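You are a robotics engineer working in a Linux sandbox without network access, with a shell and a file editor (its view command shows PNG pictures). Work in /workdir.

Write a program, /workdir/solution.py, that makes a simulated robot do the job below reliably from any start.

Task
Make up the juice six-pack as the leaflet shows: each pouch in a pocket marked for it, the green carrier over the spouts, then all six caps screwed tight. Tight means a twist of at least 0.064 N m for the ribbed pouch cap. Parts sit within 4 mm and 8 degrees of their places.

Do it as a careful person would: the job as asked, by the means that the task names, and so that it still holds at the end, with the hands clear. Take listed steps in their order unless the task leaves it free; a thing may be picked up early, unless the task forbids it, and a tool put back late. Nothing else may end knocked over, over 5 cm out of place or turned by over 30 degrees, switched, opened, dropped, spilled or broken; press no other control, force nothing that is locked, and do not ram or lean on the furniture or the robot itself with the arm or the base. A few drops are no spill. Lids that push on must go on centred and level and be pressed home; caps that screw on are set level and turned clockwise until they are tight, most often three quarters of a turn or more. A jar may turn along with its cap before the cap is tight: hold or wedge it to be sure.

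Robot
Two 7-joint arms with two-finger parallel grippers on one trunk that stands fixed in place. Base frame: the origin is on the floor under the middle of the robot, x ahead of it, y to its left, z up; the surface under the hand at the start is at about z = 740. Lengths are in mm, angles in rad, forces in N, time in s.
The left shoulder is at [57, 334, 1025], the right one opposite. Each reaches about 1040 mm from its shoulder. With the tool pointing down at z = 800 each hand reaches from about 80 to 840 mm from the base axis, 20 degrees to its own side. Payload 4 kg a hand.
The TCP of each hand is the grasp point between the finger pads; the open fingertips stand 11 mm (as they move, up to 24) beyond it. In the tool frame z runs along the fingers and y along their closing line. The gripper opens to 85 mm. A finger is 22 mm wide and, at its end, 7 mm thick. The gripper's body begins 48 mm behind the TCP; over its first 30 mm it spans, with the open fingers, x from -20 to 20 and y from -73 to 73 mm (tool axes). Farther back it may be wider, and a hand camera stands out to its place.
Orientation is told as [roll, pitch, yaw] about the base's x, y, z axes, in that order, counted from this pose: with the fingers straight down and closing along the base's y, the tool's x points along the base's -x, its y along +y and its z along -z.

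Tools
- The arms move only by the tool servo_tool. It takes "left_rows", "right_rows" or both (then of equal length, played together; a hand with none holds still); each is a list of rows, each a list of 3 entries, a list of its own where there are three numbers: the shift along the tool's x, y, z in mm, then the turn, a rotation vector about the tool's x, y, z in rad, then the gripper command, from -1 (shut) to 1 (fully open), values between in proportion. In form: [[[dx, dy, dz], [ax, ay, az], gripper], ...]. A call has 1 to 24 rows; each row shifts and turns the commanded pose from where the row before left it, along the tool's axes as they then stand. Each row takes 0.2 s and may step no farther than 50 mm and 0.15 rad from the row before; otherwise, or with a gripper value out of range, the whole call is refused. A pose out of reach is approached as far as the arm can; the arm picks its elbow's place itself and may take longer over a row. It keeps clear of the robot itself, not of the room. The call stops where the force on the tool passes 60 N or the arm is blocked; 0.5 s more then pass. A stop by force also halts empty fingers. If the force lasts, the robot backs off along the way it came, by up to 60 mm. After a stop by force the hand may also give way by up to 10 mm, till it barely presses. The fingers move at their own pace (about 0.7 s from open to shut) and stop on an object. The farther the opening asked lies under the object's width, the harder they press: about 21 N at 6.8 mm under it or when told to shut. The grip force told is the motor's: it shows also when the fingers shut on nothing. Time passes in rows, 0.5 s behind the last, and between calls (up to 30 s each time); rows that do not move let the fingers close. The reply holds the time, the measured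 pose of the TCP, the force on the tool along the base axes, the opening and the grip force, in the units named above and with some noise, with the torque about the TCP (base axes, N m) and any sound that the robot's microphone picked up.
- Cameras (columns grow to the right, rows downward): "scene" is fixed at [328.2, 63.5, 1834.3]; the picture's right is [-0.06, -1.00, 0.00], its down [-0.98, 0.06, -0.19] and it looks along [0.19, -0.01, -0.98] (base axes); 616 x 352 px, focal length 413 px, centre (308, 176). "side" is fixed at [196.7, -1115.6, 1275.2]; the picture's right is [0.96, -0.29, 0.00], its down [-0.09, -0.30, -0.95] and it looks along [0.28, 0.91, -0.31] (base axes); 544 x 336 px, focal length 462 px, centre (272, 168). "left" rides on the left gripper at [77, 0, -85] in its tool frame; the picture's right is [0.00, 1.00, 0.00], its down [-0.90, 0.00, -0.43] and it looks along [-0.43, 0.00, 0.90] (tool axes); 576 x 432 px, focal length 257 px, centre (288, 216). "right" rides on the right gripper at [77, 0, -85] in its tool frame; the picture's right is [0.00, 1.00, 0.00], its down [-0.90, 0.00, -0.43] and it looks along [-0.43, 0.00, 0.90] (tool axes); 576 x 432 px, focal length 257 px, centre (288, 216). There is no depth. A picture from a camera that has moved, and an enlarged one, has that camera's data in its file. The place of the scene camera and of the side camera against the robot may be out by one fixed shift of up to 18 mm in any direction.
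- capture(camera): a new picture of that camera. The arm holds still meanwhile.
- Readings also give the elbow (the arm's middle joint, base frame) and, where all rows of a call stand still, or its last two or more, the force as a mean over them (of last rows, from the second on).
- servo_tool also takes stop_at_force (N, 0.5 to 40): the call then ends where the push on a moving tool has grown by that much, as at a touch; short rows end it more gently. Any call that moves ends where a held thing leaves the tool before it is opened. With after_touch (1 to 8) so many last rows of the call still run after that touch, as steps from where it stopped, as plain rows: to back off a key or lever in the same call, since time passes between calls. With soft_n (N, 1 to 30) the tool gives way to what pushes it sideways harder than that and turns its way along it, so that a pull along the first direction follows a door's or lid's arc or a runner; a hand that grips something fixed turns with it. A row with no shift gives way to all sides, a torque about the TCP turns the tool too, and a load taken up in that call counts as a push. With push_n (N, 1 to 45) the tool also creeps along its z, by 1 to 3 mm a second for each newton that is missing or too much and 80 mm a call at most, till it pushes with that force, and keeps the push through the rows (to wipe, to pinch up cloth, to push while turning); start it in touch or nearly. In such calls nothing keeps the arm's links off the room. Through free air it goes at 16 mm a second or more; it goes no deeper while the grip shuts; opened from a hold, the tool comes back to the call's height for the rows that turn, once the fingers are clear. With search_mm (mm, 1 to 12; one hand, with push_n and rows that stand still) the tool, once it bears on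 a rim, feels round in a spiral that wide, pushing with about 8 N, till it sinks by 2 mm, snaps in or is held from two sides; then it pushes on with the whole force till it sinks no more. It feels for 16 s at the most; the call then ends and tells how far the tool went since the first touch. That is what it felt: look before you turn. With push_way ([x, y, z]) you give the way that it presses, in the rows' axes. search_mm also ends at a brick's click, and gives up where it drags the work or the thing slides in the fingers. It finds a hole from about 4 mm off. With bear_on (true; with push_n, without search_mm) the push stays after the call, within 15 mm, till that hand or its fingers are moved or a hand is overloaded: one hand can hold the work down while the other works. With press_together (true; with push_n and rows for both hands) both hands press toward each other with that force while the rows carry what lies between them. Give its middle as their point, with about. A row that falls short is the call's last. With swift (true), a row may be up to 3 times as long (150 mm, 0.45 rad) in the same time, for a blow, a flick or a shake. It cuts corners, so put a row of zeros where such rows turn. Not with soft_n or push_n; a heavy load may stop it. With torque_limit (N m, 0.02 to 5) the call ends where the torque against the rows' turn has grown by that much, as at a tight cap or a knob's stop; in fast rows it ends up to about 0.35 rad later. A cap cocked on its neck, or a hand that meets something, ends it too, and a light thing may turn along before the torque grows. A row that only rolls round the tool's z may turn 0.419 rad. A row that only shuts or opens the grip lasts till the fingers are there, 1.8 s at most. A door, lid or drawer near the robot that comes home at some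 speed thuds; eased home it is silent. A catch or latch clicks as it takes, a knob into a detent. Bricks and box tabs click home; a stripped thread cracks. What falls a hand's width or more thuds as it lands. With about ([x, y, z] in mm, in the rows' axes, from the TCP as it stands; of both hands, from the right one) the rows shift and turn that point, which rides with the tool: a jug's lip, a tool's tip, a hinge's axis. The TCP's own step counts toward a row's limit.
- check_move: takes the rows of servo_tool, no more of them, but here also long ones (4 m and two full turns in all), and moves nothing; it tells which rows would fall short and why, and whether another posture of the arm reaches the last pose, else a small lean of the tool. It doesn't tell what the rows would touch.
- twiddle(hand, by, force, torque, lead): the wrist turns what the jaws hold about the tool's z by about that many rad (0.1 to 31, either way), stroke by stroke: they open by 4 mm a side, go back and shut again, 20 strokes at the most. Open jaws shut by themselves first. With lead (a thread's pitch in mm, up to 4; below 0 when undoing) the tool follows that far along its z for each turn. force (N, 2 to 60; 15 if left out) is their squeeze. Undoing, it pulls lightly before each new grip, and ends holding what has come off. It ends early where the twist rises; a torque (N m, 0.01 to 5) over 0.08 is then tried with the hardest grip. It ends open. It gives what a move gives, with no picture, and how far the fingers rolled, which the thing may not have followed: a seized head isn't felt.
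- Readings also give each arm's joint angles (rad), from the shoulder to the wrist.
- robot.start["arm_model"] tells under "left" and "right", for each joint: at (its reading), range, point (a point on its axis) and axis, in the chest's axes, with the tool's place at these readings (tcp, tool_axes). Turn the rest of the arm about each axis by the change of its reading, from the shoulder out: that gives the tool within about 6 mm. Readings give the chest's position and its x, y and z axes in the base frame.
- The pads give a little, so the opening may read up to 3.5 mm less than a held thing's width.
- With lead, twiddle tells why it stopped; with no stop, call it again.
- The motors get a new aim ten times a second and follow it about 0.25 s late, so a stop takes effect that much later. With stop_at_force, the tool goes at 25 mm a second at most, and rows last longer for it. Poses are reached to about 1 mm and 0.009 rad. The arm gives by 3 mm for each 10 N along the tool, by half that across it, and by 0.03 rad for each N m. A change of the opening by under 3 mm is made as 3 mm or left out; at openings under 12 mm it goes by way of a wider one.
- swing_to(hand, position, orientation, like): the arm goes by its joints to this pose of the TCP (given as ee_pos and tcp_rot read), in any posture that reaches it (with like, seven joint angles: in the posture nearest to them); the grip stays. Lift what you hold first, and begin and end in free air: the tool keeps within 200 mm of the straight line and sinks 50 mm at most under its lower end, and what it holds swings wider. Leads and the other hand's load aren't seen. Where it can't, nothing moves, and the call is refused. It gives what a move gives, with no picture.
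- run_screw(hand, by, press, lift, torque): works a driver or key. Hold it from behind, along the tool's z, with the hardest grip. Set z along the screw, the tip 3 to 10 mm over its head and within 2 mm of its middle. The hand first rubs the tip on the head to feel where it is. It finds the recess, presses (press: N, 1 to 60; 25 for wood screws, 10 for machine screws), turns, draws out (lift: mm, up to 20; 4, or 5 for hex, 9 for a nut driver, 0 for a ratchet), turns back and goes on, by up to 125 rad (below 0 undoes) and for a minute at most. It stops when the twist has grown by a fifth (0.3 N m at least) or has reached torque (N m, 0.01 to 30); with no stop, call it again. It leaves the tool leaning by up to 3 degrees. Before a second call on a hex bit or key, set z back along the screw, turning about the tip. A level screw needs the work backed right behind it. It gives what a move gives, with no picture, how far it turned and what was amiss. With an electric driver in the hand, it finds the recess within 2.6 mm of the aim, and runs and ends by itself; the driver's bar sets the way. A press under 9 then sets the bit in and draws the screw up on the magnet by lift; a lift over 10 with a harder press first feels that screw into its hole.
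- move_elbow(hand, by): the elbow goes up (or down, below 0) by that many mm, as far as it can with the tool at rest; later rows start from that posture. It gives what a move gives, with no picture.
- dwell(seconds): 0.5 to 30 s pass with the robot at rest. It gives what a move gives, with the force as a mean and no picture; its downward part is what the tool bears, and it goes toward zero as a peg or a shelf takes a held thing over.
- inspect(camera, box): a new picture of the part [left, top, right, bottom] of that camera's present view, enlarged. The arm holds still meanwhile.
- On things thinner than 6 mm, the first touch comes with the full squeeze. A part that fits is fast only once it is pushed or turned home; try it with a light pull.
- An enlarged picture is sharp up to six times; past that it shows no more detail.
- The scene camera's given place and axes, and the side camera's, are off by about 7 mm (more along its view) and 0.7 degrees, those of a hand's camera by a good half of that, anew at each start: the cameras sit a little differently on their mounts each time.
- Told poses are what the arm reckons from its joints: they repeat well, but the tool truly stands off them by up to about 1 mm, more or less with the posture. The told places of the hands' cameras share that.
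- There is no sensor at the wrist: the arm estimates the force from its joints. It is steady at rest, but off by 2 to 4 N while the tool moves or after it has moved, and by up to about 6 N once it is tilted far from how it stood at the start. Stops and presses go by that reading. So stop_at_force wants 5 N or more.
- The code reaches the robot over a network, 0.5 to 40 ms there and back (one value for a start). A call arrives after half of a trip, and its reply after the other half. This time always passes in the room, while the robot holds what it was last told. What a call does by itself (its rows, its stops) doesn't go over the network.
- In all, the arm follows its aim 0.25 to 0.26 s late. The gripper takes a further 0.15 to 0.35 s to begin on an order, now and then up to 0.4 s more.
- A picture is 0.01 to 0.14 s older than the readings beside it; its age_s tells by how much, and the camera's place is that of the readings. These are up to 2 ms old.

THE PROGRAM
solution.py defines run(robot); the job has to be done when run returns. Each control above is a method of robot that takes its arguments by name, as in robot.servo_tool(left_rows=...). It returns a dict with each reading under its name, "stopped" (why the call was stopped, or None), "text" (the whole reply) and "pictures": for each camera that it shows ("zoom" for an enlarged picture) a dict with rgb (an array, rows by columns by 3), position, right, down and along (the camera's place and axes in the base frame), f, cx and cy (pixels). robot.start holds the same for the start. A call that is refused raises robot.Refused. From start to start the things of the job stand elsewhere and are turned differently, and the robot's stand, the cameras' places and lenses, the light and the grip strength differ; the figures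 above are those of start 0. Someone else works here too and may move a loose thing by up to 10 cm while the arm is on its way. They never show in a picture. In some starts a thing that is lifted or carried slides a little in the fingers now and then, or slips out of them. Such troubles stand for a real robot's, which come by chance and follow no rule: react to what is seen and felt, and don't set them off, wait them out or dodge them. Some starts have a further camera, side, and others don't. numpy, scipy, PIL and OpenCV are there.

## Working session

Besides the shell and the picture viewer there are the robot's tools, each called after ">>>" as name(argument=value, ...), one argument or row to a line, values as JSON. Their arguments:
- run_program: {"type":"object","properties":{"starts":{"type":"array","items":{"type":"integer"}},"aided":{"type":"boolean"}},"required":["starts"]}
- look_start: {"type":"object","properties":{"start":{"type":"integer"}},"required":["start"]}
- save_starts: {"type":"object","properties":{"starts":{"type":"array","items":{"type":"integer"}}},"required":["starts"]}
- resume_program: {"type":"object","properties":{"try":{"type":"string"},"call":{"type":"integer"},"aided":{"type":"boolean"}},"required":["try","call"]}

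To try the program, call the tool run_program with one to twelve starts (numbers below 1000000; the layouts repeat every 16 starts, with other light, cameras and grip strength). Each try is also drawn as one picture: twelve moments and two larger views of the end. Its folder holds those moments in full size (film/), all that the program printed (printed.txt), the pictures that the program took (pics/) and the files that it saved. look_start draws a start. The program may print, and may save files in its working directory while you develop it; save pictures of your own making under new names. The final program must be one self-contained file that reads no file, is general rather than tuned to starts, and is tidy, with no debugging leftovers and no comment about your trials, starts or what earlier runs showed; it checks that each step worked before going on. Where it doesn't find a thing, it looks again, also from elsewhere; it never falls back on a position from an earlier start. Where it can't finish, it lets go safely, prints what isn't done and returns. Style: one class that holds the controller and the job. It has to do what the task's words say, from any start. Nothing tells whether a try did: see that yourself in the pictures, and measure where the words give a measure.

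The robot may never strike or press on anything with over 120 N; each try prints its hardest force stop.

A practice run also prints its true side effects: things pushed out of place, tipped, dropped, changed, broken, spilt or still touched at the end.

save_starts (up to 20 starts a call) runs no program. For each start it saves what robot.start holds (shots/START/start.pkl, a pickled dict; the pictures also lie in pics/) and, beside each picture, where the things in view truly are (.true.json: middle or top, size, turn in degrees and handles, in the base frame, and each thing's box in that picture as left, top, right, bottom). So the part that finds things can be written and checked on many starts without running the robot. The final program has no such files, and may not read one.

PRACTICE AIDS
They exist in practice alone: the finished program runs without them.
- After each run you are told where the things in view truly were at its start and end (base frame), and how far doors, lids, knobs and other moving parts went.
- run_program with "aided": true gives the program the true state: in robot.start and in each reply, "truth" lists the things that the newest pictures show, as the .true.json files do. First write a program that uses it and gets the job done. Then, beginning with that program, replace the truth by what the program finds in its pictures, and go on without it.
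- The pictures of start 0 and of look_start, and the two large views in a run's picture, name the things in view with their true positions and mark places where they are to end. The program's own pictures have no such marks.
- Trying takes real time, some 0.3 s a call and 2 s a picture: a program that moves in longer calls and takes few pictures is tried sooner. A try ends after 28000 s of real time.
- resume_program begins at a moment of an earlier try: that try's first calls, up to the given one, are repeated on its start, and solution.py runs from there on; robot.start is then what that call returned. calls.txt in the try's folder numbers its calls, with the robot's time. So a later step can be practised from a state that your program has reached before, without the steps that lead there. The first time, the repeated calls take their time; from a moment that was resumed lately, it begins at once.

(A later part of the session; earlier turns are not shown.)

```bash
cd /workdir && cmp solution.py runs/022_start40/solution.py && echo same && wc -l solution.py && ls runs | tail -15 && sed -n 1,380p solution.py
```

```text
same
1105 solution.py
021_start2
021_start5
021_start8
022_start40
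022_start41
022_start42
022_start43
022_start44
022_start45
022_start46
022_start47
022_start48
022_start49
022_start50
022_start51
"""Make up the juice six-pack: pouches into the jig, the carrier over the spouts, six caps tight.

Lengths are in mm and poses are 4 x 4 matrices in the base frame. The frame of a thing has its
origin under the thing's middle and its z upward. A hand's pose is chosen by a heading (the side on
which its camera rides) and a lean about the closing line, which is what reaches the far pockets.
"""
from collections import Counter
from types import SimpleNamespace

import cv2
import numpy as np
from scipy import ndimage
from scipy.spatial.transform import Rotation

SIDES = {"left": 1, "right": -1}
FLAVOURS = ("kale", "carrot")

# The parts.
GRID = np.array([(x, y, 0.0) for x in (-53, 53) for y in (-58, 0, 58)])  # pockets and holes
GRID_IN_JIG = np.array([0.0, 10.0, 14.0])  # the middle of the pockets' floors
JIG_HEIGHT = 44.0
TRAY_FLOOR = 4.0
SEAM_HEIGHT, FLANGE_HEIGHT, POUCH_HEIGHT = 98.0, 106.0, 124.0
PLATE_THICKNESS = 3.0
CAP_RADIUS, CAP_HEIGHT = 14.0, 19.0
CAP_SET, CAP_HOME = 114.4, 109.9  # a cap's rim over the pouch's foot, set on and screwed home
THREAD_LEAD, THREAD_TURN = 3.0, 3 * np.pi
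TIGHT = 0.1  # N m, with a margin over the 0.064 that is asked

# Solids for keeping clear: height of the middle, half sizes, rounding of the upright edges.
POUCH_SOLIDS = [(35, (31, 8, 35), 10), (84, (40, 5, 14), 4), (111, (0, 0, 13), 9)]
SOLIDS = {
    "jig": [(22, (106, 97, 22), 0)],
    "carrier": [(1.5, (78, 80, 1.5), 0), (23, (2.5, 55, 20), 0)],
    "fin": [(23, (2.5, 55, 20), 0)],
    "cap": [(9.5, (0, 0, 9.5), CAP_RADIUS)],
    "kale": POUCH_SOLIDS,
    "carrot": POUCH_SOLIDS,
}

# Grips: the fingertips' height on the thing, the opening to come with, the openings that hold it,
# and the height of its foot over the table when it is carried.
POUCH_GRIP = SimpleNamespace(tips=FLANGE_HEIGHT + 2, opening=32, holds=(4.5, 13), carry=160)
GRIPS = {
    "kale": POUCH_GRIP,
    "carrot": POUCH_GRIP,
    "carrier": SimpleNamespace(tips=8, opening=32, holds=(2, 8), carry=160),
    "cap": SimpleNamespace(tips=3, opening=46, holds=(24, 31), carry=180),
}
PINCH = np.array([0.0, 0.0, 16.0])  # the point between the pads that lies on a held thing's axis
LEANS = np.radians(np.arange(0, 46, 5))
HEADINGS = np.radians(np.arange(-180, 180, 10))
STROKE = np.radians(80)
TRAVEL_HEIGHT = 195.0  # of the pinch over the table: clears the finished pack
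HOVER = 40.0
PARKING = {"left": (450, 420, 330), "right": (420, -560, 330)}  # the height is over the table
ELBOW_UP = [0.0, 0.4, 0.0, 1.3, 0.0, 1.4, 0.0]  # joint angles with the wrist unwound
TRIES = 5
NUDGES = [(0, 0, 0), (0, 0, 0), (1.5, 0, 0), (-1.5, 0, 0), (0, 1.5, 0), (0, -1.5, 0)]  # from set-down to set-down

# The work area, and where each hand looks it over from: x, y, heading and lean in degrees.
AREA_MIDDLE, AREA_HALF = (620, 60), (340, 560)
LOOKOUTS = {
    "left": [(400, 310, 0, 15), (640, 300, 0, 25), (620, 140, -55, 25)],
    "right": [(620, -30, 55, 25), (640, -220, 0, 25), (430, -190, 0, 20)],
}
LOOKOUT_HEIGHT = 320.0


def frame(position=(0, 0, 0), turn=(0, 0, 0)):
    """The pose with this position and rotation vector."""
    pose = np.eye(4)
    pose[:3, :3] = cv2.Rodrigues(np.array(turn, float))[0]
    pose[:3, 3] = position
    return pose


def standing(x, y, z, yaw=0.0):
    return frame((x, y, z), (0, 0, yaw))


def raised(pose, height):
    return frame((0, 0, height)) @ pose


def placed(pose, points):
    return np.asarray(points, float) @ pose[:3, :3].T + pose[:3, 3]


def turn_of(pose):
    return Rotation.from_matrix(pose[:3, :3]).as_rotvec()


def yaw_of(pose):
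    return np.arctan2(pose[1, 0], pose[0, 0])


def apart(a, b):
    """The level distance between two poses."""
    return np.hypot(*(a[:2, 3] - b[:2, 3]))


def wrapped(angle):
    return (angle + np.pi) % (2 * np.pi) - np.pi


def leaning(heading, lean):
    """The tool's axes, pointing down but for the lean, with the pinch at the origin."""
    return frame(turn=(0, 0, heading)) @ frame(turn=(0, -lean, 0)) @ frame(turn=(np.pi, 0, 0)) @ frame(-PINCH)


def grasp(kind, heading, lean):
    """The tool's pose in the frame of a thing that it holds."""
    height = GRIPS[kind].tips + 8 * np.cos(lean) + 11 * np.sin(lean)
    return raised(leaning(heading, lean), height)


def found(kind, pose, seat=None):
    """A thing that has been seen. Its seat is the pocket that it is in or over, once it is on the pack."""
    return SimpleNamespace(kind=kind, pose=pose, seat=seat)


def hand_balls(opening):
    """Balls (x, y, z, radius in the tool frame) that cover fingers, wrist and camera."""
    half = opening / 2
    balls = [(x, half + 3.5, z, 4) for x in (-7, 0, 7) for z in (19, 11, 3, -5, -12)]
    balls += [(x, half + 8, z, 7) for x in (-5, 5) for z in (-6, -16, -26)]
    balls += [(0, half + 18, -38, 14), (0, 48 + half / 4, -58, 14), (0, 25, -62, 22), (0, 42, -82, 18)]
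    balls += [(0, 8, -100, 40), (55, 20, -175, 35)]
    balls += [(x, -y, z, r) for x, y, z, r in balls]
    balls += [(0, 0, z, 48) for z in (-145, -190, -235, -280, -315)]
    return np.array(balls + [(83, 0, -98, 24), (55, 0, -110, 15)], float)


# Shapes are arrays of edge points. A row holds the point, the edge's direction (the material lies on
# its left), the colour step into the material (zeros: any) and when it shows: always (0), or only
# while the wall at the edge faces the camera (1) or faces away from it (-1).
BRIGHT, DARK, GREEN, ANY = np.array([[0.58, 0.58, 0.58], [-0.58, -0.58, -0.58], [-0.8, 0.6, 0], [0, 0, 0]])


def edges(points, directions, step, shows):
    return np.column_stack([points, directions, np.tile([*step, shows], (len(points), 1))])


def path(corners, step=ANY, shows=0, spacing=5):
    parts = []
    for a, b in zip(np.array(corners[:-1], float), np.array(corners[1:], float)):
        length = np.linalg.norm(b - a)
        shares = np.linspace(0, 1, max(round(length / spacing), 1) + 2)[1:-1, None]
        parts.append(edges(a + shares * (b - a), np.tile((b - a) / length, (len(shares), 1)), step, shows))
    return np.vstack(parts)


def oblong(middle, half_x, half_y, step=ANY, shows=0):
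    corners = [(half_x, half_y, 0), (-half_x, half_y, 0), (-half_x, -half_y, 0), (half_x, -half_y, 0)]
    return path(np.add(corners + corners[:1], middle), step, shows)


def circle(middle, radius, step=ANY, shows=0, count=32):
    """A disc's rim or, with a radius below zero, a hole's."""
    angles = (np.arange(count) + 0.5) * 2 * np.pi / count
    out = np.column_stack([np.cos(angles), np.sin(angles), 0 * angles])
    return edges(middle + abs(radius) * out, np.sign(radius) * np.cross((0, 0, 1), out), step, shows)


def plate(height, shows, holes=GRID):
    rims = [circle(hole + (0, 0, height), -7.25, GREEN, shows, 16) for hole in holes]
    return np.vstack(rims + [oblong((0, 0, height), 78, 80, GREEN, shows)])


JIG_SHAPE = oblong((0, 0, JIG_HEIGHT), 106, 97, BRIGHT)
POCKET = [(44, 0, 0), (30, -13, 0), (12, -21, 0), (-12, -21, 0), (-30, -13, 0), (-44, 0, 0)]
EMPTY_JIG_SHAPE = np.vstack([JIG_SHAPE] + [path(np.multiply(POCKET, side) + pocket + (0, GRID_IN_JIG[1], JIG_HEIGHT))
                                           for pocket in GRID for side in (1, -1)])
PLATE_SHAPE = plate(PLATE_THICKNESS, 0)
CARRIER_SHAPE = np.vstack([plate(PLATE_THICKNESS, -1), plate(0, 1)])
PACK_SHAPE = np.vstack([plate(PLATE_THICKNESS, -1, holes=[]), plate(0, 1, holes=[])])
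CAP_SHAPE = circle((0, 0, CAP_HEIGHT), CAP_RADIUS - 0.1, BRIGHT)
FLANGE_SHAPE = circle((0, 0, FLANGE_HEIGHT), 10.5)
BORE_SHAPE = circle((0, 0, POUCH_HEIGHT), -3.5, BRIGHT, count=12)
POUCH_SHAPE = np.vstack([FLANGE_SHAPE, BORE_SHAPE] + [path([(14 * side, 0, SEAM_HEIGHT), (43 * side, 0, SEAM_HEIGHT)], spacing=4)
                                                      for side in (1, -1)])
FINGER = [[(11, 49, 7.2), (11, 43, 7.2)], [(8, 42.85, 11), (-10, 42.85, 11)], [(-11, 42.8, 8), (-11, 42.8, -20)]]
FINGERS_SHAPE = np.vstack([path(np.multiply(line, (1, side, 1))[::side], DARK, spacing=1.5) for line in FINGER for side in (1, -1)])

# For each kind: the shape to search for, the search's mm per pixel, the degrees that it may be turned
# by, the shape to fit, and the rad that the fit may turn it by. The pack is the carrier on the pouches.
LOOKS = {
    "jig": (JIG_SHAPE, 1.5, 4, JIG_SHAPE, 0.02),
    "carrier": (PLATE_SHAPE, 1.5, 6, CARRIER_SHAPE, 0.02),
    "pack": (PLATE_SHAPE, 1.5, 6, PACK_SHAPE, 0.02),
    "cap": (CAP_SHAPE, 0.8, 0, CAP_SHAPE, 0),
    "kale": (POUCH_SHAPE, 0.8, 6, FLANGE_SHAPE, 0),
    "carrot": (POUCH_SHAPE, 0.8, 6, FLANGE_SHAPE, 0),
}

# Points that tell colours: on the jig's two labels, inside a pouch, and the corners of a pouch's hull.
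LABELS = np.array([[(middle + x, -86 + y, JIG_HEIGHT) for x in range(-40, 41, 4) for y in (-5, 0, 5)] for middle in (-53, 53)], float)
POUCH_INSIDE = np.array([(x, y, z) for x in (-30, -24, -18, 18, 24, 30) for y in (-5, 5) for z in (30, 50, 70)], float)
POUCH_HULL = np.array([(half * x, side * (1 + bulge * (1 - x * x)), z) for z, half, bulge in ((3, 40, 14), (50, 42, 15), (97, 43, 0))
                       for x in np.linspace(-1, 1, 9) for side in (1, -1)])


def coloured(colours):
    """How far these colours are from grey toward green or orange, from 0 to 1."""
    return np.clip((1 - colours[..., 2] / (colours[..., :2].max(axis=-1) + 1e-6)) / 0.3, 0, 1)


def hand_hulls(opening):
    """Sets of points in the tool frame whose hulls cover the fingers and the gripper's body."""
    half = opening / 2
    tip = np.sqrt(57.2 ** 2 - (half - 4.9) ** 2) - 32
    pad = [(x, y, z) for x in (-11, 11) for y, z in ((half, tip), (half + 7, tip), (half, tip - 38), (half + 16, tip - 38))]
    links = [(x, y, z) for x in (-17, 17) for y, z in ((half + 2, tip - 38), (half + 26, tip - 44), (7, -72), (70, -72))]
    body = [(x, y, z) for x, z in ((-20, -50), (22, -52), (22, -75)) for y in (0, 38)]
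    return [np.multiply(hull, (1, side, 1)) for hull in (pad, links, body) for side in (1, -1)]


class SixPack:
    """The controller of both arms and the job that they do."""

    def __init__(self, robot):
        self.robot = robot
        self.now = robot.start
        self.aim = {hand: self.tool(hand) for hand in SIDES}
        self.opening = {hand: 85.0 for hand in SIDES}
        self.held = {hand: None for hand in SIDES}
        self.grip = {hand: None for hand in SIDES}
        self.mount = {hand: np.eye(4) for hand in SIDES}
        self.shoulder = {}
        for hand in SIDES:
            model = robot.start["arm_model"][hand]
            shoulder, elbow, wrist = np.array(model["point"])[[1, 3, 5]]
            self.shoulder[hand] = robot.start["chest position"] + shoulder @ robot.start["chest axes"]
            self.arm_length = np.linalg.norm(elbow - shoulder) + np.linalg.norm(wrist - elbow)
            self.hand_length = np.linalg.norm(model["tcp"] - wrist)
        self.at_work = None
        self.table = 740.0
        self.things = []
        self.jig = self.carrier = self.columns = self.back = None
        self.wall = 480.0
        self.grey, self.overview, self.surveys = {}, [], 0
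        self.origin = None
        self.carrier_home = False
        self.turned, self.tight = [0.0] * len(GRID), [False] * len(GRID)

    # ------------------------------------------------------------------ moving

    def tool(self, hand):
        """The measured pose of a hand."""
        pose = frame(self.now[hand + "_ee_pos"])
        pose[:3, :3] = Rotation.from_euler("xyz", self.now[hand + "_tcp_rot"]).as_matrix() @ np.diag([-1, 1, -1])
        return pose

    @staticmethod
    def heading(hand, pose):
        """A pose's heading, counted within the turn that this hand's wrist can make."""
        middle = -0.7 * SIDES[hand]
        return middle + wrapped(np.arctan2(pose[..., 0, 1], -pose[..., 1, 1]) - middle)

    def legs(self, hand, start, goal, step):
        """The way from pose to pose, as lists of poses that each start and end gently."""
        headings = [self.heading(hand, pose) for pose in (start, goal)]
        points = [placed(pose, PINCH) for pose in (start, goal)]
        first, last = [frame(turn=(0, 0, -h)) @ frame(turn=turn_of(p)) for h, p in zip(headings, (start, goal))]
        lean = turn_of(first.T @ last)
        turn = abs(headings[1] - headings[0]) + np.linalg.norm(lean)
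        rows = 1.5 * max(np.linalg.norm(points[1] - points[0]) / step, turn / 0.14, 0.01)
        count = int(np.ceil(rows / 22))
        eased = np.linspace(0, 1, int(np.ceil(rows / count)) + 1)[1:]
        eased = eased * eased * (3 - 2 * eased)
        return [[standing(*(points[0] + s * (points[1] - points[0])), headings[0] + s * (headings[1] - headings[0]))
                 @ first @ frame(turn=s * lean) @ frame(-PINCH) for s in (leg + eased) / count]
                for leg in range(count)]

    def play(self, hand, steps, **options):
        """Send (pose, opening) steps as the rows of one call. True if they all ran."""
        rows, before = [], self.aim[hand]
        for pose, opening in steps:
            change = np.linalg.inv(before) @ pose
            rows.append([change[:3, 3].tolist(), turn_of(change).tolist(), min(opening / 42.5 - 1, 1.0)])
            before = pose
        self.now = self.robot.servo_tool(**{hand + "_rows": rows}, **options)
        self.opening[hand] = steps[-1][1]
        miss = np.linalg.inv(before) @ self.tool(hand)
        if self.now["stopped"] or np.linalg.norm(miss[:3, 3]) > 5 or np.linalg.norm(turn_of(miss)) > 0.05:
            self.aim[hand] = self.tool(hand)
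            return False
        self.aim[hand] = before @ frame(0.2 * miss[:3, 3], 0.2 * turn_of(miss))
        return True

    def move(self, hand, *goals, step=40, **options):
        """Go through these poses in straight lines. True if the hand got there."""
        calls, start = [[]], self.aim[hand]
        for goal in goals:
            for leg in self.legs(hand, start, goal, step):
                if len(calls[-1]) + len(leg) > 24:
                    calls.append([])
                calls[-1] += [(pose, self.opening[hand]) for pose in leg]
            start = goal
        return all(self.play(hand, steps, **options) for steps in calls)

    def safe_height(self, hand):
        """The height of the pinch at which the hand, and what it holds, clears the things."""
        if self.held[hand] is None:
            return self.table + TRAVEL_HEIGHT
        return self.table + GRIPS[self.held[hand].kind].carry + placed(self.grip[hand], PINCH)[2]

    def travel(self, hand, goal):
        """Go up to a safe height, across, and down to the goal. True if the hand got there."""
        self.take_turn(hand)
        ends = [(pose, self.safe_height(hand) - placed(pose, PINCH)[2]) for pose in (self.aim[hand], goal)]
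        self.tuck_elbow(hand)
        arrived = self.move(hand, *[raised(pose, lift) for pose, lift in ends if lift > 1], goal)
        self.tuck_elbow(hand)
        return arrived

    def lower(self, hand, goal):
        """Feel the way down to the goal. Returns how far above it something stopped the hand."""
        short = np.inf
        while not self.move(hand, goal, step=6, stop_at_force=6):
            before, short = short, self.tool(hand)[2, 3] - goal[2, 3]
            if short > before - 1 or short < 0.5 or (self.held[hand] and not self.holding(hand)):
                return max(short, 0.0)
        return 0.0

    def jaws(self, hand, opening):
        self.play(hand, [(self.aim[hand], opening)])

    def holding(self, hand, kind=None):
        """Whether the jaws are shut on a thing of the right width."""
        least, most = GRIPS[kind or self.held[hand].kind].holds
        return self.opening[hand] == 0 and least < self.now[hand + "_opening"] < most

    def take_turn(self, hand):
        """Give this hand the room over the job; the other one goes aside."""
        if self.at_work not in (None, hand):
            self.park(self.at_work)
        self.at_work = hand

    def parking(self, hand):
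        x, y, height = PARKING[hand]
        return frame((x, min(y, self.wall - 130), self.table + height))

    def park(self, hand):
        """Swing a hand aside by the joints, which also unwinds its wrist and brings its elbow up."""
        lift = self.table + TRAVEL_HEIGHT + 50 - placed(self.aim[hand], PINCH)[2]
        if lift > 5:
            self.move(hand, raised(self.aim[hand], lift))
        goal = self.parking(hand) @ leaning(0, 0)
        try:
            self.now = self.robot.swing_to(hand=hand, position=goal[:3, 3].tolist(), orientation=[0, 0, np.pi], like=ELBOW_UP)
            self.aim[hand] = self.tool(hand)
        except self.robot.Refused:
            self.move(hand, goal)
        self.at_work = None

    def tuck_elbow(self, hand):
        if self.now[hand + "_elbow"][1] > self.wall - 95:
            self.now = self.robot.move_elbow(hand=hand, by=40)

    # ------------------------------------------------------------------ planning

    def room(self, hand, poses, opening, things):
        """At each pose, the least gap from the hand to the things, the leaflets, the wall or the other hand's side."""
        balls = hand_balls(opening)
        points = np.einsum("nij,bj->nbi", poses[:, :3, :3], balls[:, :3]) + poses[:, None, :3, 3]
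        left, right = self.parking("left")[1, 3] - 90, self.parking("right")[1, 3] + 90
        gap = left - points[..., 1] if hand == "right" else np.minimum(self.wall - points[..., 1], points[..., 1] - right)
        for thing in things:
            local = (points - thing.pose[:3, 3]) @ thing.pose[:3, :3]
            for middle, half, rounding in SOLIDS[thing.kind]:
                out = np.maximum(np.abs(local - (0, 0, middle)) - half, 0)
                level = np.maximum(np.hypot(out[..., 0], out[..., 1]) - rounding, 0)
                gap = np.minimum(gap, np.hypot(level, out[..., 2]))
        if self.back is not None:
            for aside in (-0.7, 0, 0.7):
                foot = np.interp(points[..., 1] + aside * balls[:, 3], *self.back)
                gap = np.minimum(gap, foot + 0.3 * (points[..., 2] - self.table) - points[..., 0])
        return (gap - balls[:, 3]).min(axis=1)
```

```bash
cd /workdir && sed -n 380,760p solution.py
```

```text
        return (gap - balls[:, 3]).min(axis=1)

    def strain(self, hand, poses, opening=None, things=()):
        """How unwelcome each pose is to the arm: stretched, twisted or close to things."""
        poses = np.array(poses).reshape(-1, 4, 4)
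        wrist = poses[:, :3, 3] - self.hand_length * poses[:, :3, 2] - self.shoulder[hand]
        slack = self.arm_length - np.linalg.norm(wrist, axis=1)
        twist = np.abs(self.heading(hand, poses) - np.arctan2(wrist[:, 1], wrist[:, 0]) + 0.35 * SIDES[hand])
        cost = (np.maximum(30 - slack, 0) / 12) ** 2 + (twist / 2) ** 2
        cost[(slack < 5) | (slack > 460) | (twist > 2.45)] = np.inf
        able = np.isfinite(cost)
        if opening is not None and able.any():
            room = self.room(hand, poses[able], opening, things)
            cost[able] += np.where(room > 0, (np.maximum(12 - room, 0) / 3) ** 2, np.inf)
        return cost

    def others(self, *left_out):
        return [thing for thing in self.things if not any(thing is other for other in left_out)]

    def strain_at(self, hand, thing, pose, grips, things):
        """The strain of these grips on a thing at this pose, and on the way up from there."""
        poses, opening = pose @ grips, GRIPS[thing.kind].opening
        lift = self.table + GRIPS[thing.kind].carry - pose[2, 3]
        return (self.strain(hand, poses, opening, things)
                + self.strain(hand, raised(poses, HOVER), opening, things) / 2
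                + self.strain(hand, raised(poses, lift)))

    def plan_carry(self, thing, goal):
        """The hand, grip and end pose for carrying a pouch or the carrier to this pose."""
        if thing.kind == "carrier":
            choices = [(frame((0, shift, 0)) @ grasp("carrier", heading, lean), lean + abs(shift) / 80)
                       for heading in (-np.pi / 2, np.pi / 2) for lean in LEANS for shift in (0, -20, 20)]
            rolls = np.radians([0, -2, 2, -4, 4])
        else:
            choices = [(grasp(thing.kind, heading, lean), lean) for heading in HEADINGS for lean in LEANS]
            rolls = [0]
        grips, awkward = map(np.array, zip(*choices))
        things, plans = self.others(thing), []
        for hand in SIDES:
            taking = self.strain_at(hand, thing, thing.pose, grips, things)
            for about in (0, np.pi):
                for roll in rolls:
                    turn = frame(turn=(0, 0, about)) @ frame((0, 0, 53 * abs(roll)), (0, roll, 0))
                    cost = taking + self.strain_at(hand, thing, goal @ turn, grips, things)
                    cost += 3 * awkward + 50 * abs(roll)
                    best = cost.argmin()
                    plans.append(SimpleNamespace(cost=cost[best], hand=hand, grip=grips[best], turn=turn))
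        return min(plans, key=lambda plan: plan.cost)

    def cap_grips(self, hand, cap, pose, things):
        """For each lean, the strain and heading of the best grip on a cap that stands at this pose."""
        grips = np.array([grasp("cap", heading, lean) for lean in LEANS for heading in HEADINGS])
        cost = self.strain_at(hand, cap, pose, grips, things).reshape(len(LEANS), -1)
        return cost.min(axis=1), HEADINGS[cost.argmin(axis=1)]

    def screw_grips(self, hand, pouch, stroke):
        """For each lean, the strain and middle heading of the best stroke at a cap on this pouch."""
        grips = np.array([grasp("cap", heading, lean) for lean in LEANS for heading in HEADINGS])
        poses = frame(placed(pouch.pose, (0, 0, CAP_SET))) @ grips
        things = [thing for thing in self.others(pouch) if thing.kind == "cap" and thing.seat != pouch.seat]
        fin = found("fin", self.carrier.pose)
        cost = self.strain(hand, poses, 40, things + [fin]).reshape(len(LEANS), -1)
        each_way = int(round(stroke / 2 / (HEADINGS[1] - HEADINGS[0])))
        cost = ndimage.maximum_filter1d(cost, 2 * each_way + 1, axis=1, mode="wrap")
        cost += self.strain(hand, raised(poses, 50)).reshape(cost.shape) / 2 + 3 * LEANS[:, None]
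        return cost.min(axis=1), HEADINGS[cost.argmin(axis=1)]

    def plan_cap(self, cap, ends):
        """The hand, grip and turn for carrying a cap; ends gives a hand's grips where it is to go."""
        plans = []
        for hand in SIDES:
            taking, headings = self.cap_grips(hand, cap, cap.pose, self.others(cap))
            giving, end_headings = ends(hand)
            best = np.argmin(taking + giving + LEANS)
            cost = (taking + giving + LEANS)[best] + (hand != self.at_work)
            turn = frame(turn=(0, 0, end_headings[best] - headings[best]))
            plans.append(SimpleNamespace(cost=cost, hand=hand, grip=grasp("cap", headings[best], LEANS[best]), turn=turn))
        return min(plans, key=lambda plan: plan.cost)

    # ------------------------------------------------------------------ seeing

    def look(self, hand):
        """A new picture from a hand's camera, with the pose at which it was taken."""
        picture = self.robot.capture(camera=hand)["pictures"][hand]
        told = frame(picture["position"])
        told[:3, :3] = Rotation.from_matrix(np.transpose([picture[key] for key in ("right", "down", "along")])).as_matrix()
        lens = np.array([[picture["f"], 0, picture["cx"] - 0.5], [0, picture["f"], picture["cy"] - 0.5], [0, 0, 1]])
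        rgb = cv2.GaussianBlur(np.asarray(picture["rgb"], np.float32), (0, 0), 0.7)
        view = SimpleNamespace(hand=hand, rgb=rgb, told=told, lens=lens, tool=self.tool(hand))
        view.opening = self.now[hand + "_opening"]
        self.mask(view)
        return view

    def mask(self, view):
        """Mark the part of a view that neither the hand nor a pouch in it hides."""
        clear = np.zeros(view.rgb.shape[:2], np.uint8)
        clear[3:-3, 3:-3] = 1
        hulls, held = hand_hulls(view.opening), self.held[view.hand]
        if held and held.kind in FLAVOURS:
            hulls.append(placed(np.linalg.inv(self.grip[view.hand]), POUCH_HULL))
        for hull in hulls:
            corners = self.pixels(view, placed(view.tool, hull))
            cv2.fillConvexPoly(clear, cv2.convexHull(corners.round().astype(np.int32)), 0)
        view.clear = cv2.erode(clear, np.ones((5, 5), np.uint8))

    def camera(self, view):
        return view.told @ self.mount[view.hand]

    def pixels(self, view, points, camera=None):
        rays = placed(np.linalg.inv(self.camera(view) if camera is None else camera), points) @ view.lens.T
        return rays[..., :2] / np.maximum(rays[..., 2:], 5)

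    @staticmethod
    def sample(image, pixels):
        maps = np.float32(pixels).reshape(len(pixels), -1, 2)
        return cv2.remap(image, maps, None, cv2.INTER_LINEAR).reshape(pixels.shape[:-1] + image.shape[2:])

    def colours(self, views, points):
        """The colours, as multiples of the table's, of those of these points that the views show."""
        spots = [(view, self.pixels(view, points)) for view in views]
        return np.vstack([self.sample(view.rgb, pixels)[self.sample(view.clear, pixels) > 0] / self.grey[view.hand]
                          for view, pixels in spots])

    def tint(self, views, points):
        """How coloured these points are, and which flavour's colour theirs is the nearer to."""
        colours = self.colours(views, points)
        red, green, blue = colours.sum(axis=0)
        return coloured(colours).sum() / max(len(colours), 1), FLAVOURS[int(red - green > (green - blue) / 2)]

    def overhead(self, view, corner, size, scale):
        """The picture laid onto the level plane through corner (x along its rows), and where it is clear."""
        camera = np.linalg.inv(self.camera(view))
        warp = view.lens @ np.column_stack([scale * camera[:3, 0], scale * camera[:3, 1], placed(camera, corner)])
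        image, clear = [cv2.warpPerspective(layer, warp, size, flags=cv2.INTER_LINEAR | cv2.WARP_INVERSE_MAP)
                        for layer in (view.rgb, view.clear)]
        depth = warp[2, 0] * np.arange(size[0]) + warp[2, 1] * np.arange(size[1])[:, None] + warp[2, 2]
        return image, (clear > 0) & (depth > 0)

    def grain(self, views, corner, size, scale):
        """Which way the views' edges run on a level plane, as doubled angles, so that their sign drops out."""
        field, seen = np.zeros(size[::-1], np.complex64), np.zeros(size[::-1], np.float32)
        for view in views:
            image, clear = self.overhead(view, corner, size, scale)
            slope = cv2.Sobel(image, -1, 1, 0, scale=1 / 8) + 1j * cv2.Sobel(image, -1, 0, 1, scale=1 / 8)
            field += clear * (slope ** 2).sum(axis=2) / ((np.abs(slope) ** 2).sum(axis=2) + 4 * scale + 2)
            seen += clear
        return cv2.GaussianBlur(np.dstack([field.real, field.imag]) / np.maximum(seen, 1)[..., None], (0, 0), 0.6)

    def match(self, views, shape, middle, half, scale, yaws=(0.0,), count=1):
        """Search round middle for the upright poses at which a shape's edges run along those in the views."""
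        margin = int(np.hypot(shape[:, 0], shape[:, 1]).max() / scale) + 2
        size = tuple(2 * (int(side / scale) + margin) + 1 for side in half)
        corner = np.add(middle, (*(-scale * (np.array(size) // 2)), 0))
        scores = np.zeros((len(yaws), size[1] - 2 * margin, size[0] - 2 * margin), np.float32)
        for height in np.unique(shape[:, 2]):
            level = shape[shape[:, 2] == height]
            field = self.grain(views, corner + (0, 0, height), size, scale)
            for score, yaw in zip(scores, yaws):
                spots = (level[:, :2] @ (1, 1j)) * np.exp(1j * yaw) / scale + (margin + 0.5) * (1 + 1j)
                across = -((level[:, 3:5] @ (1, 1j)) * np.exp(1j * yaw)) ** 2
                template = np.zeros((2 * margin + 1, 2 * margin + 1, 2), np.float32)
                np.add.at(template, (spots.imag.astype(int), spots.real.astype(int)), np.c_[across.real, across.imag])
                score += cv2.matchTemplate(field, template, cv2.TM_CCORR) / len(shape)
        score, turn = scores.max(axis=0), scores.argmax(axis=0)
        matches = []
        for _ in range(count):
            row, column = map(int, np.unravel_index(score.argmax(), score.shape))
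            position = corner + ((column + margin) * scale, (row + margin) * scale, 0)
            matches.append((score[row, column], standing(*position, yaws[turn[row, column]])))
            cv2.circle(score, (column, row), int(20 / scale), -1.0, -1)
        return matches

    def nearest_edges(self, view, shape, pose, camera, reach):
        """For each edge point: its pixel, its normal there, the way to the picture's edge, and whether it shows."""
        points, along = placed(pose, shape[:, :3]), shape[:, 3:6] @ pose[:3, :3].T
        pixels = self.pixels(view, points, camera)
        tangent = self.pixels(view, points + 0.1 * along, camera) - pixels
        tangent /= np.linalg.norm(tangent, axis=1, keepdims=True) + 1e-9
        normal = tangent[:, ::-1] * (1, -1)
        facing = np.einsum("ni,ni->n", np.cross(along, pose[:3, 2]), camera[:3, 3] - points)
        shows = (facing * shape[:, 9] >= 0) & ((self.sample(view.clear, pixels) > 0) | (shape is FINGERS_SHAPE))
        ways = np.arange(-reach - 1, reach + 1.1, 0.5)
        line = pixels[:, None] + ways[:, None] * normal[:, None]
        profile = sum(self.sample(view.rgb, line + aside * tangent[:, None]) for aside in (-1, 0, 1)) / 3
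        slope = profile[:, 2:] - profile[:, :-2]
        signed = np.einsum("nwc,nc->nw", slope, shape[:, 6:9])
        strength = np.where(shape[:, 6:9].any(axis=1)[:, None], signed, np.linalg.norm(slope, axis=2))
        before, peak, after = strength[:, :-2], strength[:, 1:-1], strength[:, 2:]
        merit = peak * ((peak >= before) & (peak > after) & (peak > 2)) * np.exp(-(ways[2:-2] / reach) ** 2)
        best = np.arange(len(shape)), merit.argmax(axis=1)
        finer = 0.25 * (after - before)[best] / np.maximum((2 * peak - before - after)[best], 1e-6)
        return pixels, normal, np.where(merit[best] > 0, ways[2:-2][best[1]] + finer, np.inf), shows

    def fit(self, terms, spread, reaches):
        """Find the values, of about this spread, that bring shapes onto the edges in views.

        terms(values) lists (view, shape, pose, camera). Returns the values and the share of edge points met.
        """
        values, spread = np.zeros(len(spread)), np.maximum(spread, 1e-9)
        for reach in reaches:
            pixels, normal, way, shows = map(np.concatenate, zip(*[self.nearest_edges(*term, reach) for term in terms(values)]))
            moved = [np.vstack([self.pixels(view, placed(pose, shape[:, :3]), camera)
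                                for view, shape, pose, camera in terms(values + nudge)]) for nudge in np.diag(spread) / 100]
            use = shows & np.isfinite(way)
            slopes, step = 100 * ((moved - pixels) * normal).sum(axis=2).T[use], np.zeros(len(spread))
            for width in np.geomspace(reach, 0.2 * reach, 6):
                weighted = slopes.T / (1 + ((way[use] - slopes @ step) / width) ** 2) ** 2
                step = np.linalg.solve(weighted @ slopes + np.eye(len(spread)), weighted @ way[use] - values / spread)
            values = values + step * spread
        return values, (np.abs(way[use] - slopes @ step) < 1).sum() / max(shows.sum(), 12)

    def refine(self, views, shape, pose, shift, turn=(0, 0, 0), reaches=(4, 3, 2)):
        """A shape's pose fitted to the views, free by about this shift and turn, and the share of edges met."""
        def terms(values):
            return [(view, shape, pose @ frame(values[:3], values[3:]), self.camera(view)) for view in views]

        values, share = self.fit(terms, (*shift, *turn), reaches)
        return pose @ frame(values[:3], values[3:]), share

    def pouch_turned(self, views, pose):
        """A pouch's pose, turned so that its hull covers as much colour and as little else as it can."""
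        turns = np.radians(np.arange(-14, 15))
        scores = np.zeros(len(turns))
        for view in views:
            gain = (coloured(view.rgb / self.grey[view.hand]) - 0.5) * view.clear
            for index, turn in enumerate(turns):
                corners = self.pixels(view, placed(pose @ standing(0, 0, 0, turn), POUCH_HULL))
                cover = np.zeros_like(view.clear)
                cv2.fillConvexPoly(cover, cv2.convexHull(np.int32(16 * corners)), 255, cv2.LINE_AA, 4)
                scores[index] += np.vdot(cover, gain)
        return pose @ standing(0, 0, 0, turns[ndimage.gaussian_filter1d(scores, 1, mode="nearest").argmax()])

    def spot(self, views, kind, pose, reach=18):
        """The pose of a thing that stands within this reach of the given one, or None."""
        coarse, scale, turn, fine, fine_turn = LOOKS[kind]
        yaws = yaw_of(pose) + np.radians(np.arange(-turn, turn + 1, 2))
        score, pose = self.match(views, coarse, pose[:3, 3], (reach, reach), scale, yaws)[0]
        pose, share = self.refine(views, fine, pose, (2, 2, 0), (0, 0, fine_turn))
        return pose if score > 0.2 and share > 0.4 else None

    # ------------------------------------------------------------------ finding the things

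    def survey(self):
        """Look the table over with both hands, from other places each time, and find all the things."""
        aside = 25 * min(self.surveys, 1) * np.exp(2.4j * self.surveys)
        self.surveys += 1
        views = []
        for hand in ("left", "right") if self.jig and self.at_work == "left" else ("right", "left"):
            self.take_turn(hand)
            self.opening[hand] = 85
            for x, y, *angles in LOOKOUTS[hand]:
                place = frame((x + aside.real, y + aside.imag, self.table + LOOKOUT_HEIGHT))
                self.travel(hand, place @ leaning(*np.radians(angles)))
                views.append(self.look(hand))
        self.overview = views
        self.interpret(views)

    def interpret(self, views):
        if self.jig is None:
            self.calibrate(views)
            self.find_bounds(views)
        else:
            self.find_pack(views, np.inf)
        if self.jig:
            self.things = self.pack()
            self.find_carrier(views)
            self.find_pouches(views)
            self.find_caps(views)

    def search(self, views, shape, height, scale, turns=(0,), count=1):
        """Match a shape over the whole work area."""
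        return self.match(views, shape, (*AREA_MIDDLE, self.table + height), AREA_HALF, scale, np.radians(turns), count)

    def calibrate(self, views):
        """Find how the cameras truly sit, by their own fingers and by the jig, and read the jig's labels."""
        for hand in SIDES:
            own = [view for view in views if view.hand == hand]
            fits = []
            for start in [(x, y, 0) for x in (0, -5, 5) for y in (0, -5, 5)]:
                shift, share = self.fit(lambda shift: [(view, FINGERS_SHAPE, view.tool, view.told @ frame(start + shift))
                                                       for view in own], (4, 4, 4), (16, 8, 4, 2))
                fits.append((share, frame(start + shift)))
            self.mount[hand] = max(fits, key=lambda fit: fit[0])[1]
            self.grey[hand] = np.median(np.vstack([view.rgb[view.clear > 0] for view in own]), axis=0)
            for view in own:
                self.mask(view)
        score, jig = self.search(views, EMPTY_JIG_SHAPE, 0, 4, range(0, 360, 3))[0]
        if score < 0.5:
            return

        def unpack(values):
            mounts = {hand: self.mount[hand] @ frame(part[:3], part[3:]) for hand, part in zip(SIDES, values[:12].reshape(2, 6))}
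            return mounts, jig @ standing(*values[12:16])

        def terms(values):
            mounts, pose = unpack(values)
            grown = pose @ np.diag([1 + values[16], 1 + values[16], 1, 1])
            return [(view, shape, at, view.told @ mounts[view.hand])
                    for view in views for shape, at in ((JIG_SHAPE, grown), (FINGERS_SHAPE, view.tool))]

        spread = 2 * (2, 2, 2, 0.002, 0.002, 0.002) + (3, 3, 0.3, 0.03, 0.004)
        self.mount, jig = unpack(self.fit(terms, spread, (6, 4, 3, 2))[0])
        if abs(jig[2, 3] - self.table) > 3:
            self.table = jig[2, 3]
        jig[2, 3] = self.table
        first, second = [np.mean(self.colours(views, placed(jig, label)) @ GREEN) for label in LABELS]
        if abs(first - second) > 0.08:
            self.jig, self.columns = found("jig", jig), FLAVOURS if first > second else FLAVOURS[::-1]

    def find_bounds(self, views):
        """Find the wall on the left, and the feet of the white leaflets that stand at the back."""
        xs, ys = np.arange(300, 1060, 4), np.arange(-600, 720, 4)
        layers = []
        for view in views:
            image, clear = self.overhead(view, (xs[0], ys[0], self.table), (len(xs), len(ys)), 4)
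            layers.append(np.ma.masked_array(image / self.grey[view.hand], np.dstack([~clear] * 3)))
        layers = np.ma.stack(layers)
        red = layers[..., xs < 760, 0]
        rise = np.ma.median((red[:, 4:] - red[:, :-4]).mean(axis=0), axis=1).filled(0) * (ys[2:-2] > 440)
        self.wall = ys[2:-2][rise.argmax()] - 10 if rise.max() > 0.05 else ys[-1]
        patches = ndimage.label((layers.min(axis=(0, 3)).filled(0) > 1.15) & (xs > 760))[0]
        sizes = np.bincount(patches[:, xs > 930].ravel(), minlength=patches.max() + 1)
        tall = (patches > 0) & (sizes[patches] > 100)
        self.back = ys, ndimage.grey_opening(np.where(tall, xs, xs[-1]).min(axis=1), 41)

    def pack(self):
        """The jig and what has been put on it."""
        return [self.jig] + [thing for thing in self.things if thing.seat is not None]

    def find_pack(self, views, reach):
        """Find the pack anew by its top. True if the views show it within this reach of where it was."""
        kind, top = ("pack", self.carrier) if self.seated("carrier") else ("jig", self.jig)
        yaws = yaw_of(top.pose) + np.radians(np.arange(-45, 46, 3))
        near = self.match(views, LOOKS[kind][0], top.pose[:3, 3], (150, 150), 3, yaws)[0][1]
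        pose = self.spot(views, kind, near, 6)
        if pose is None or np.linalg.norm(placed(pose, GRID) - placed(top.pose, GRID), axis=1).max() > reach:
            return False
        change = pose @ np.linalg.inv(top.pose)
        for thing in self.pack():
            thing.pose = change @ thing.pose
        return True

    def in_the_open(self, pose):
        """Whether a place lies before the leaflets and on nothing else that has been found."""
        for thing in self.things:
            _, half, rounding = SOLIDS[thing.kind][0]
            if (np.abs(placed(np.linalg.inv(thing.pose), pose[:3, 3]))[:2] < np.add(half[:2], rounding)).all():
                return False
        return pose[0, 3] < np.interp(pose[1, 3], *self.back) and pose[1, 3] < self.wall

    def find_carrier(self, views):
        if self.seated("carrier"):
            return
        score, near = self.search(views, PLATE_SHAPE, 0, 3, range(0, 180, 3))[0]
        pose, seat = self.spot(views, "carrier", near, 6) if score > 0.45 else None, None
        if pose is None and len(self.seated(*FLAVOURS)) == len(GRID):
            pose, seat = self.spot(views, "carrier", self.carrier_seat(), 6), 0
        self.carrier = None if pose is None else found("carrier", pose, seat)
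        self.things += [self.carrier] if self.carrier else []

    def find_pouches(self, views):
        for seat in range(len(GRID)):
            strength, flavour = self.tint(views, placed(self.pocket(seat), POUCH_INSIDE[POUCH_INSIDE[:, 2] > 60]))
            if not self.at_seat(seat, *FLAVOURS) and strength > 0.4:
                pose = self.spot(views, flavour, self.pocket(seat), 8)
                self.things += [] if pose is None else [found(flavour, pose, seat)]
        if len(self.seated(*FLAVOURS)) == len(GRID):
            return
        choices = []
        for score, pose in self.search(views, POUCH_SHAPE, TRAY_FLOOR, 1.5, range(0, 180, 6), 30):
            strength, flavour = self.tint(views, placed(pose, POUCH_INSIDE))
            on_flange = self.tint(views, placed(pose, circle((0, 0, FLANGE_HEIGHT), 7)[:, :3]))[0]
            choices.append((2 * score + strength - on_flange, flavour, pose))
        for merit, flavour, pose in sorted(choices, key=lambda choice: -choice[0]):
            if merit > 1.35 and self.in_the_open(pose) and len(self.loose(flavour) + self.seated(flavour)) < len(GRID) // 2:
                self.things.append(found(flavour, self.pouch_turned(views, pose)))

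    def find_caps(self, views):
        for pouch in self.seated(*FLAVOURS) if self.seated("carrier") else []:
            score, pose = self.match(views, CAP_SHAPE, placed(pouch.pose, (0, 0, CAP_SET)), (5, 5), 1)[0]
            if score > 0.6 and not self.at_seat(pouch.seat, "cap"):
```

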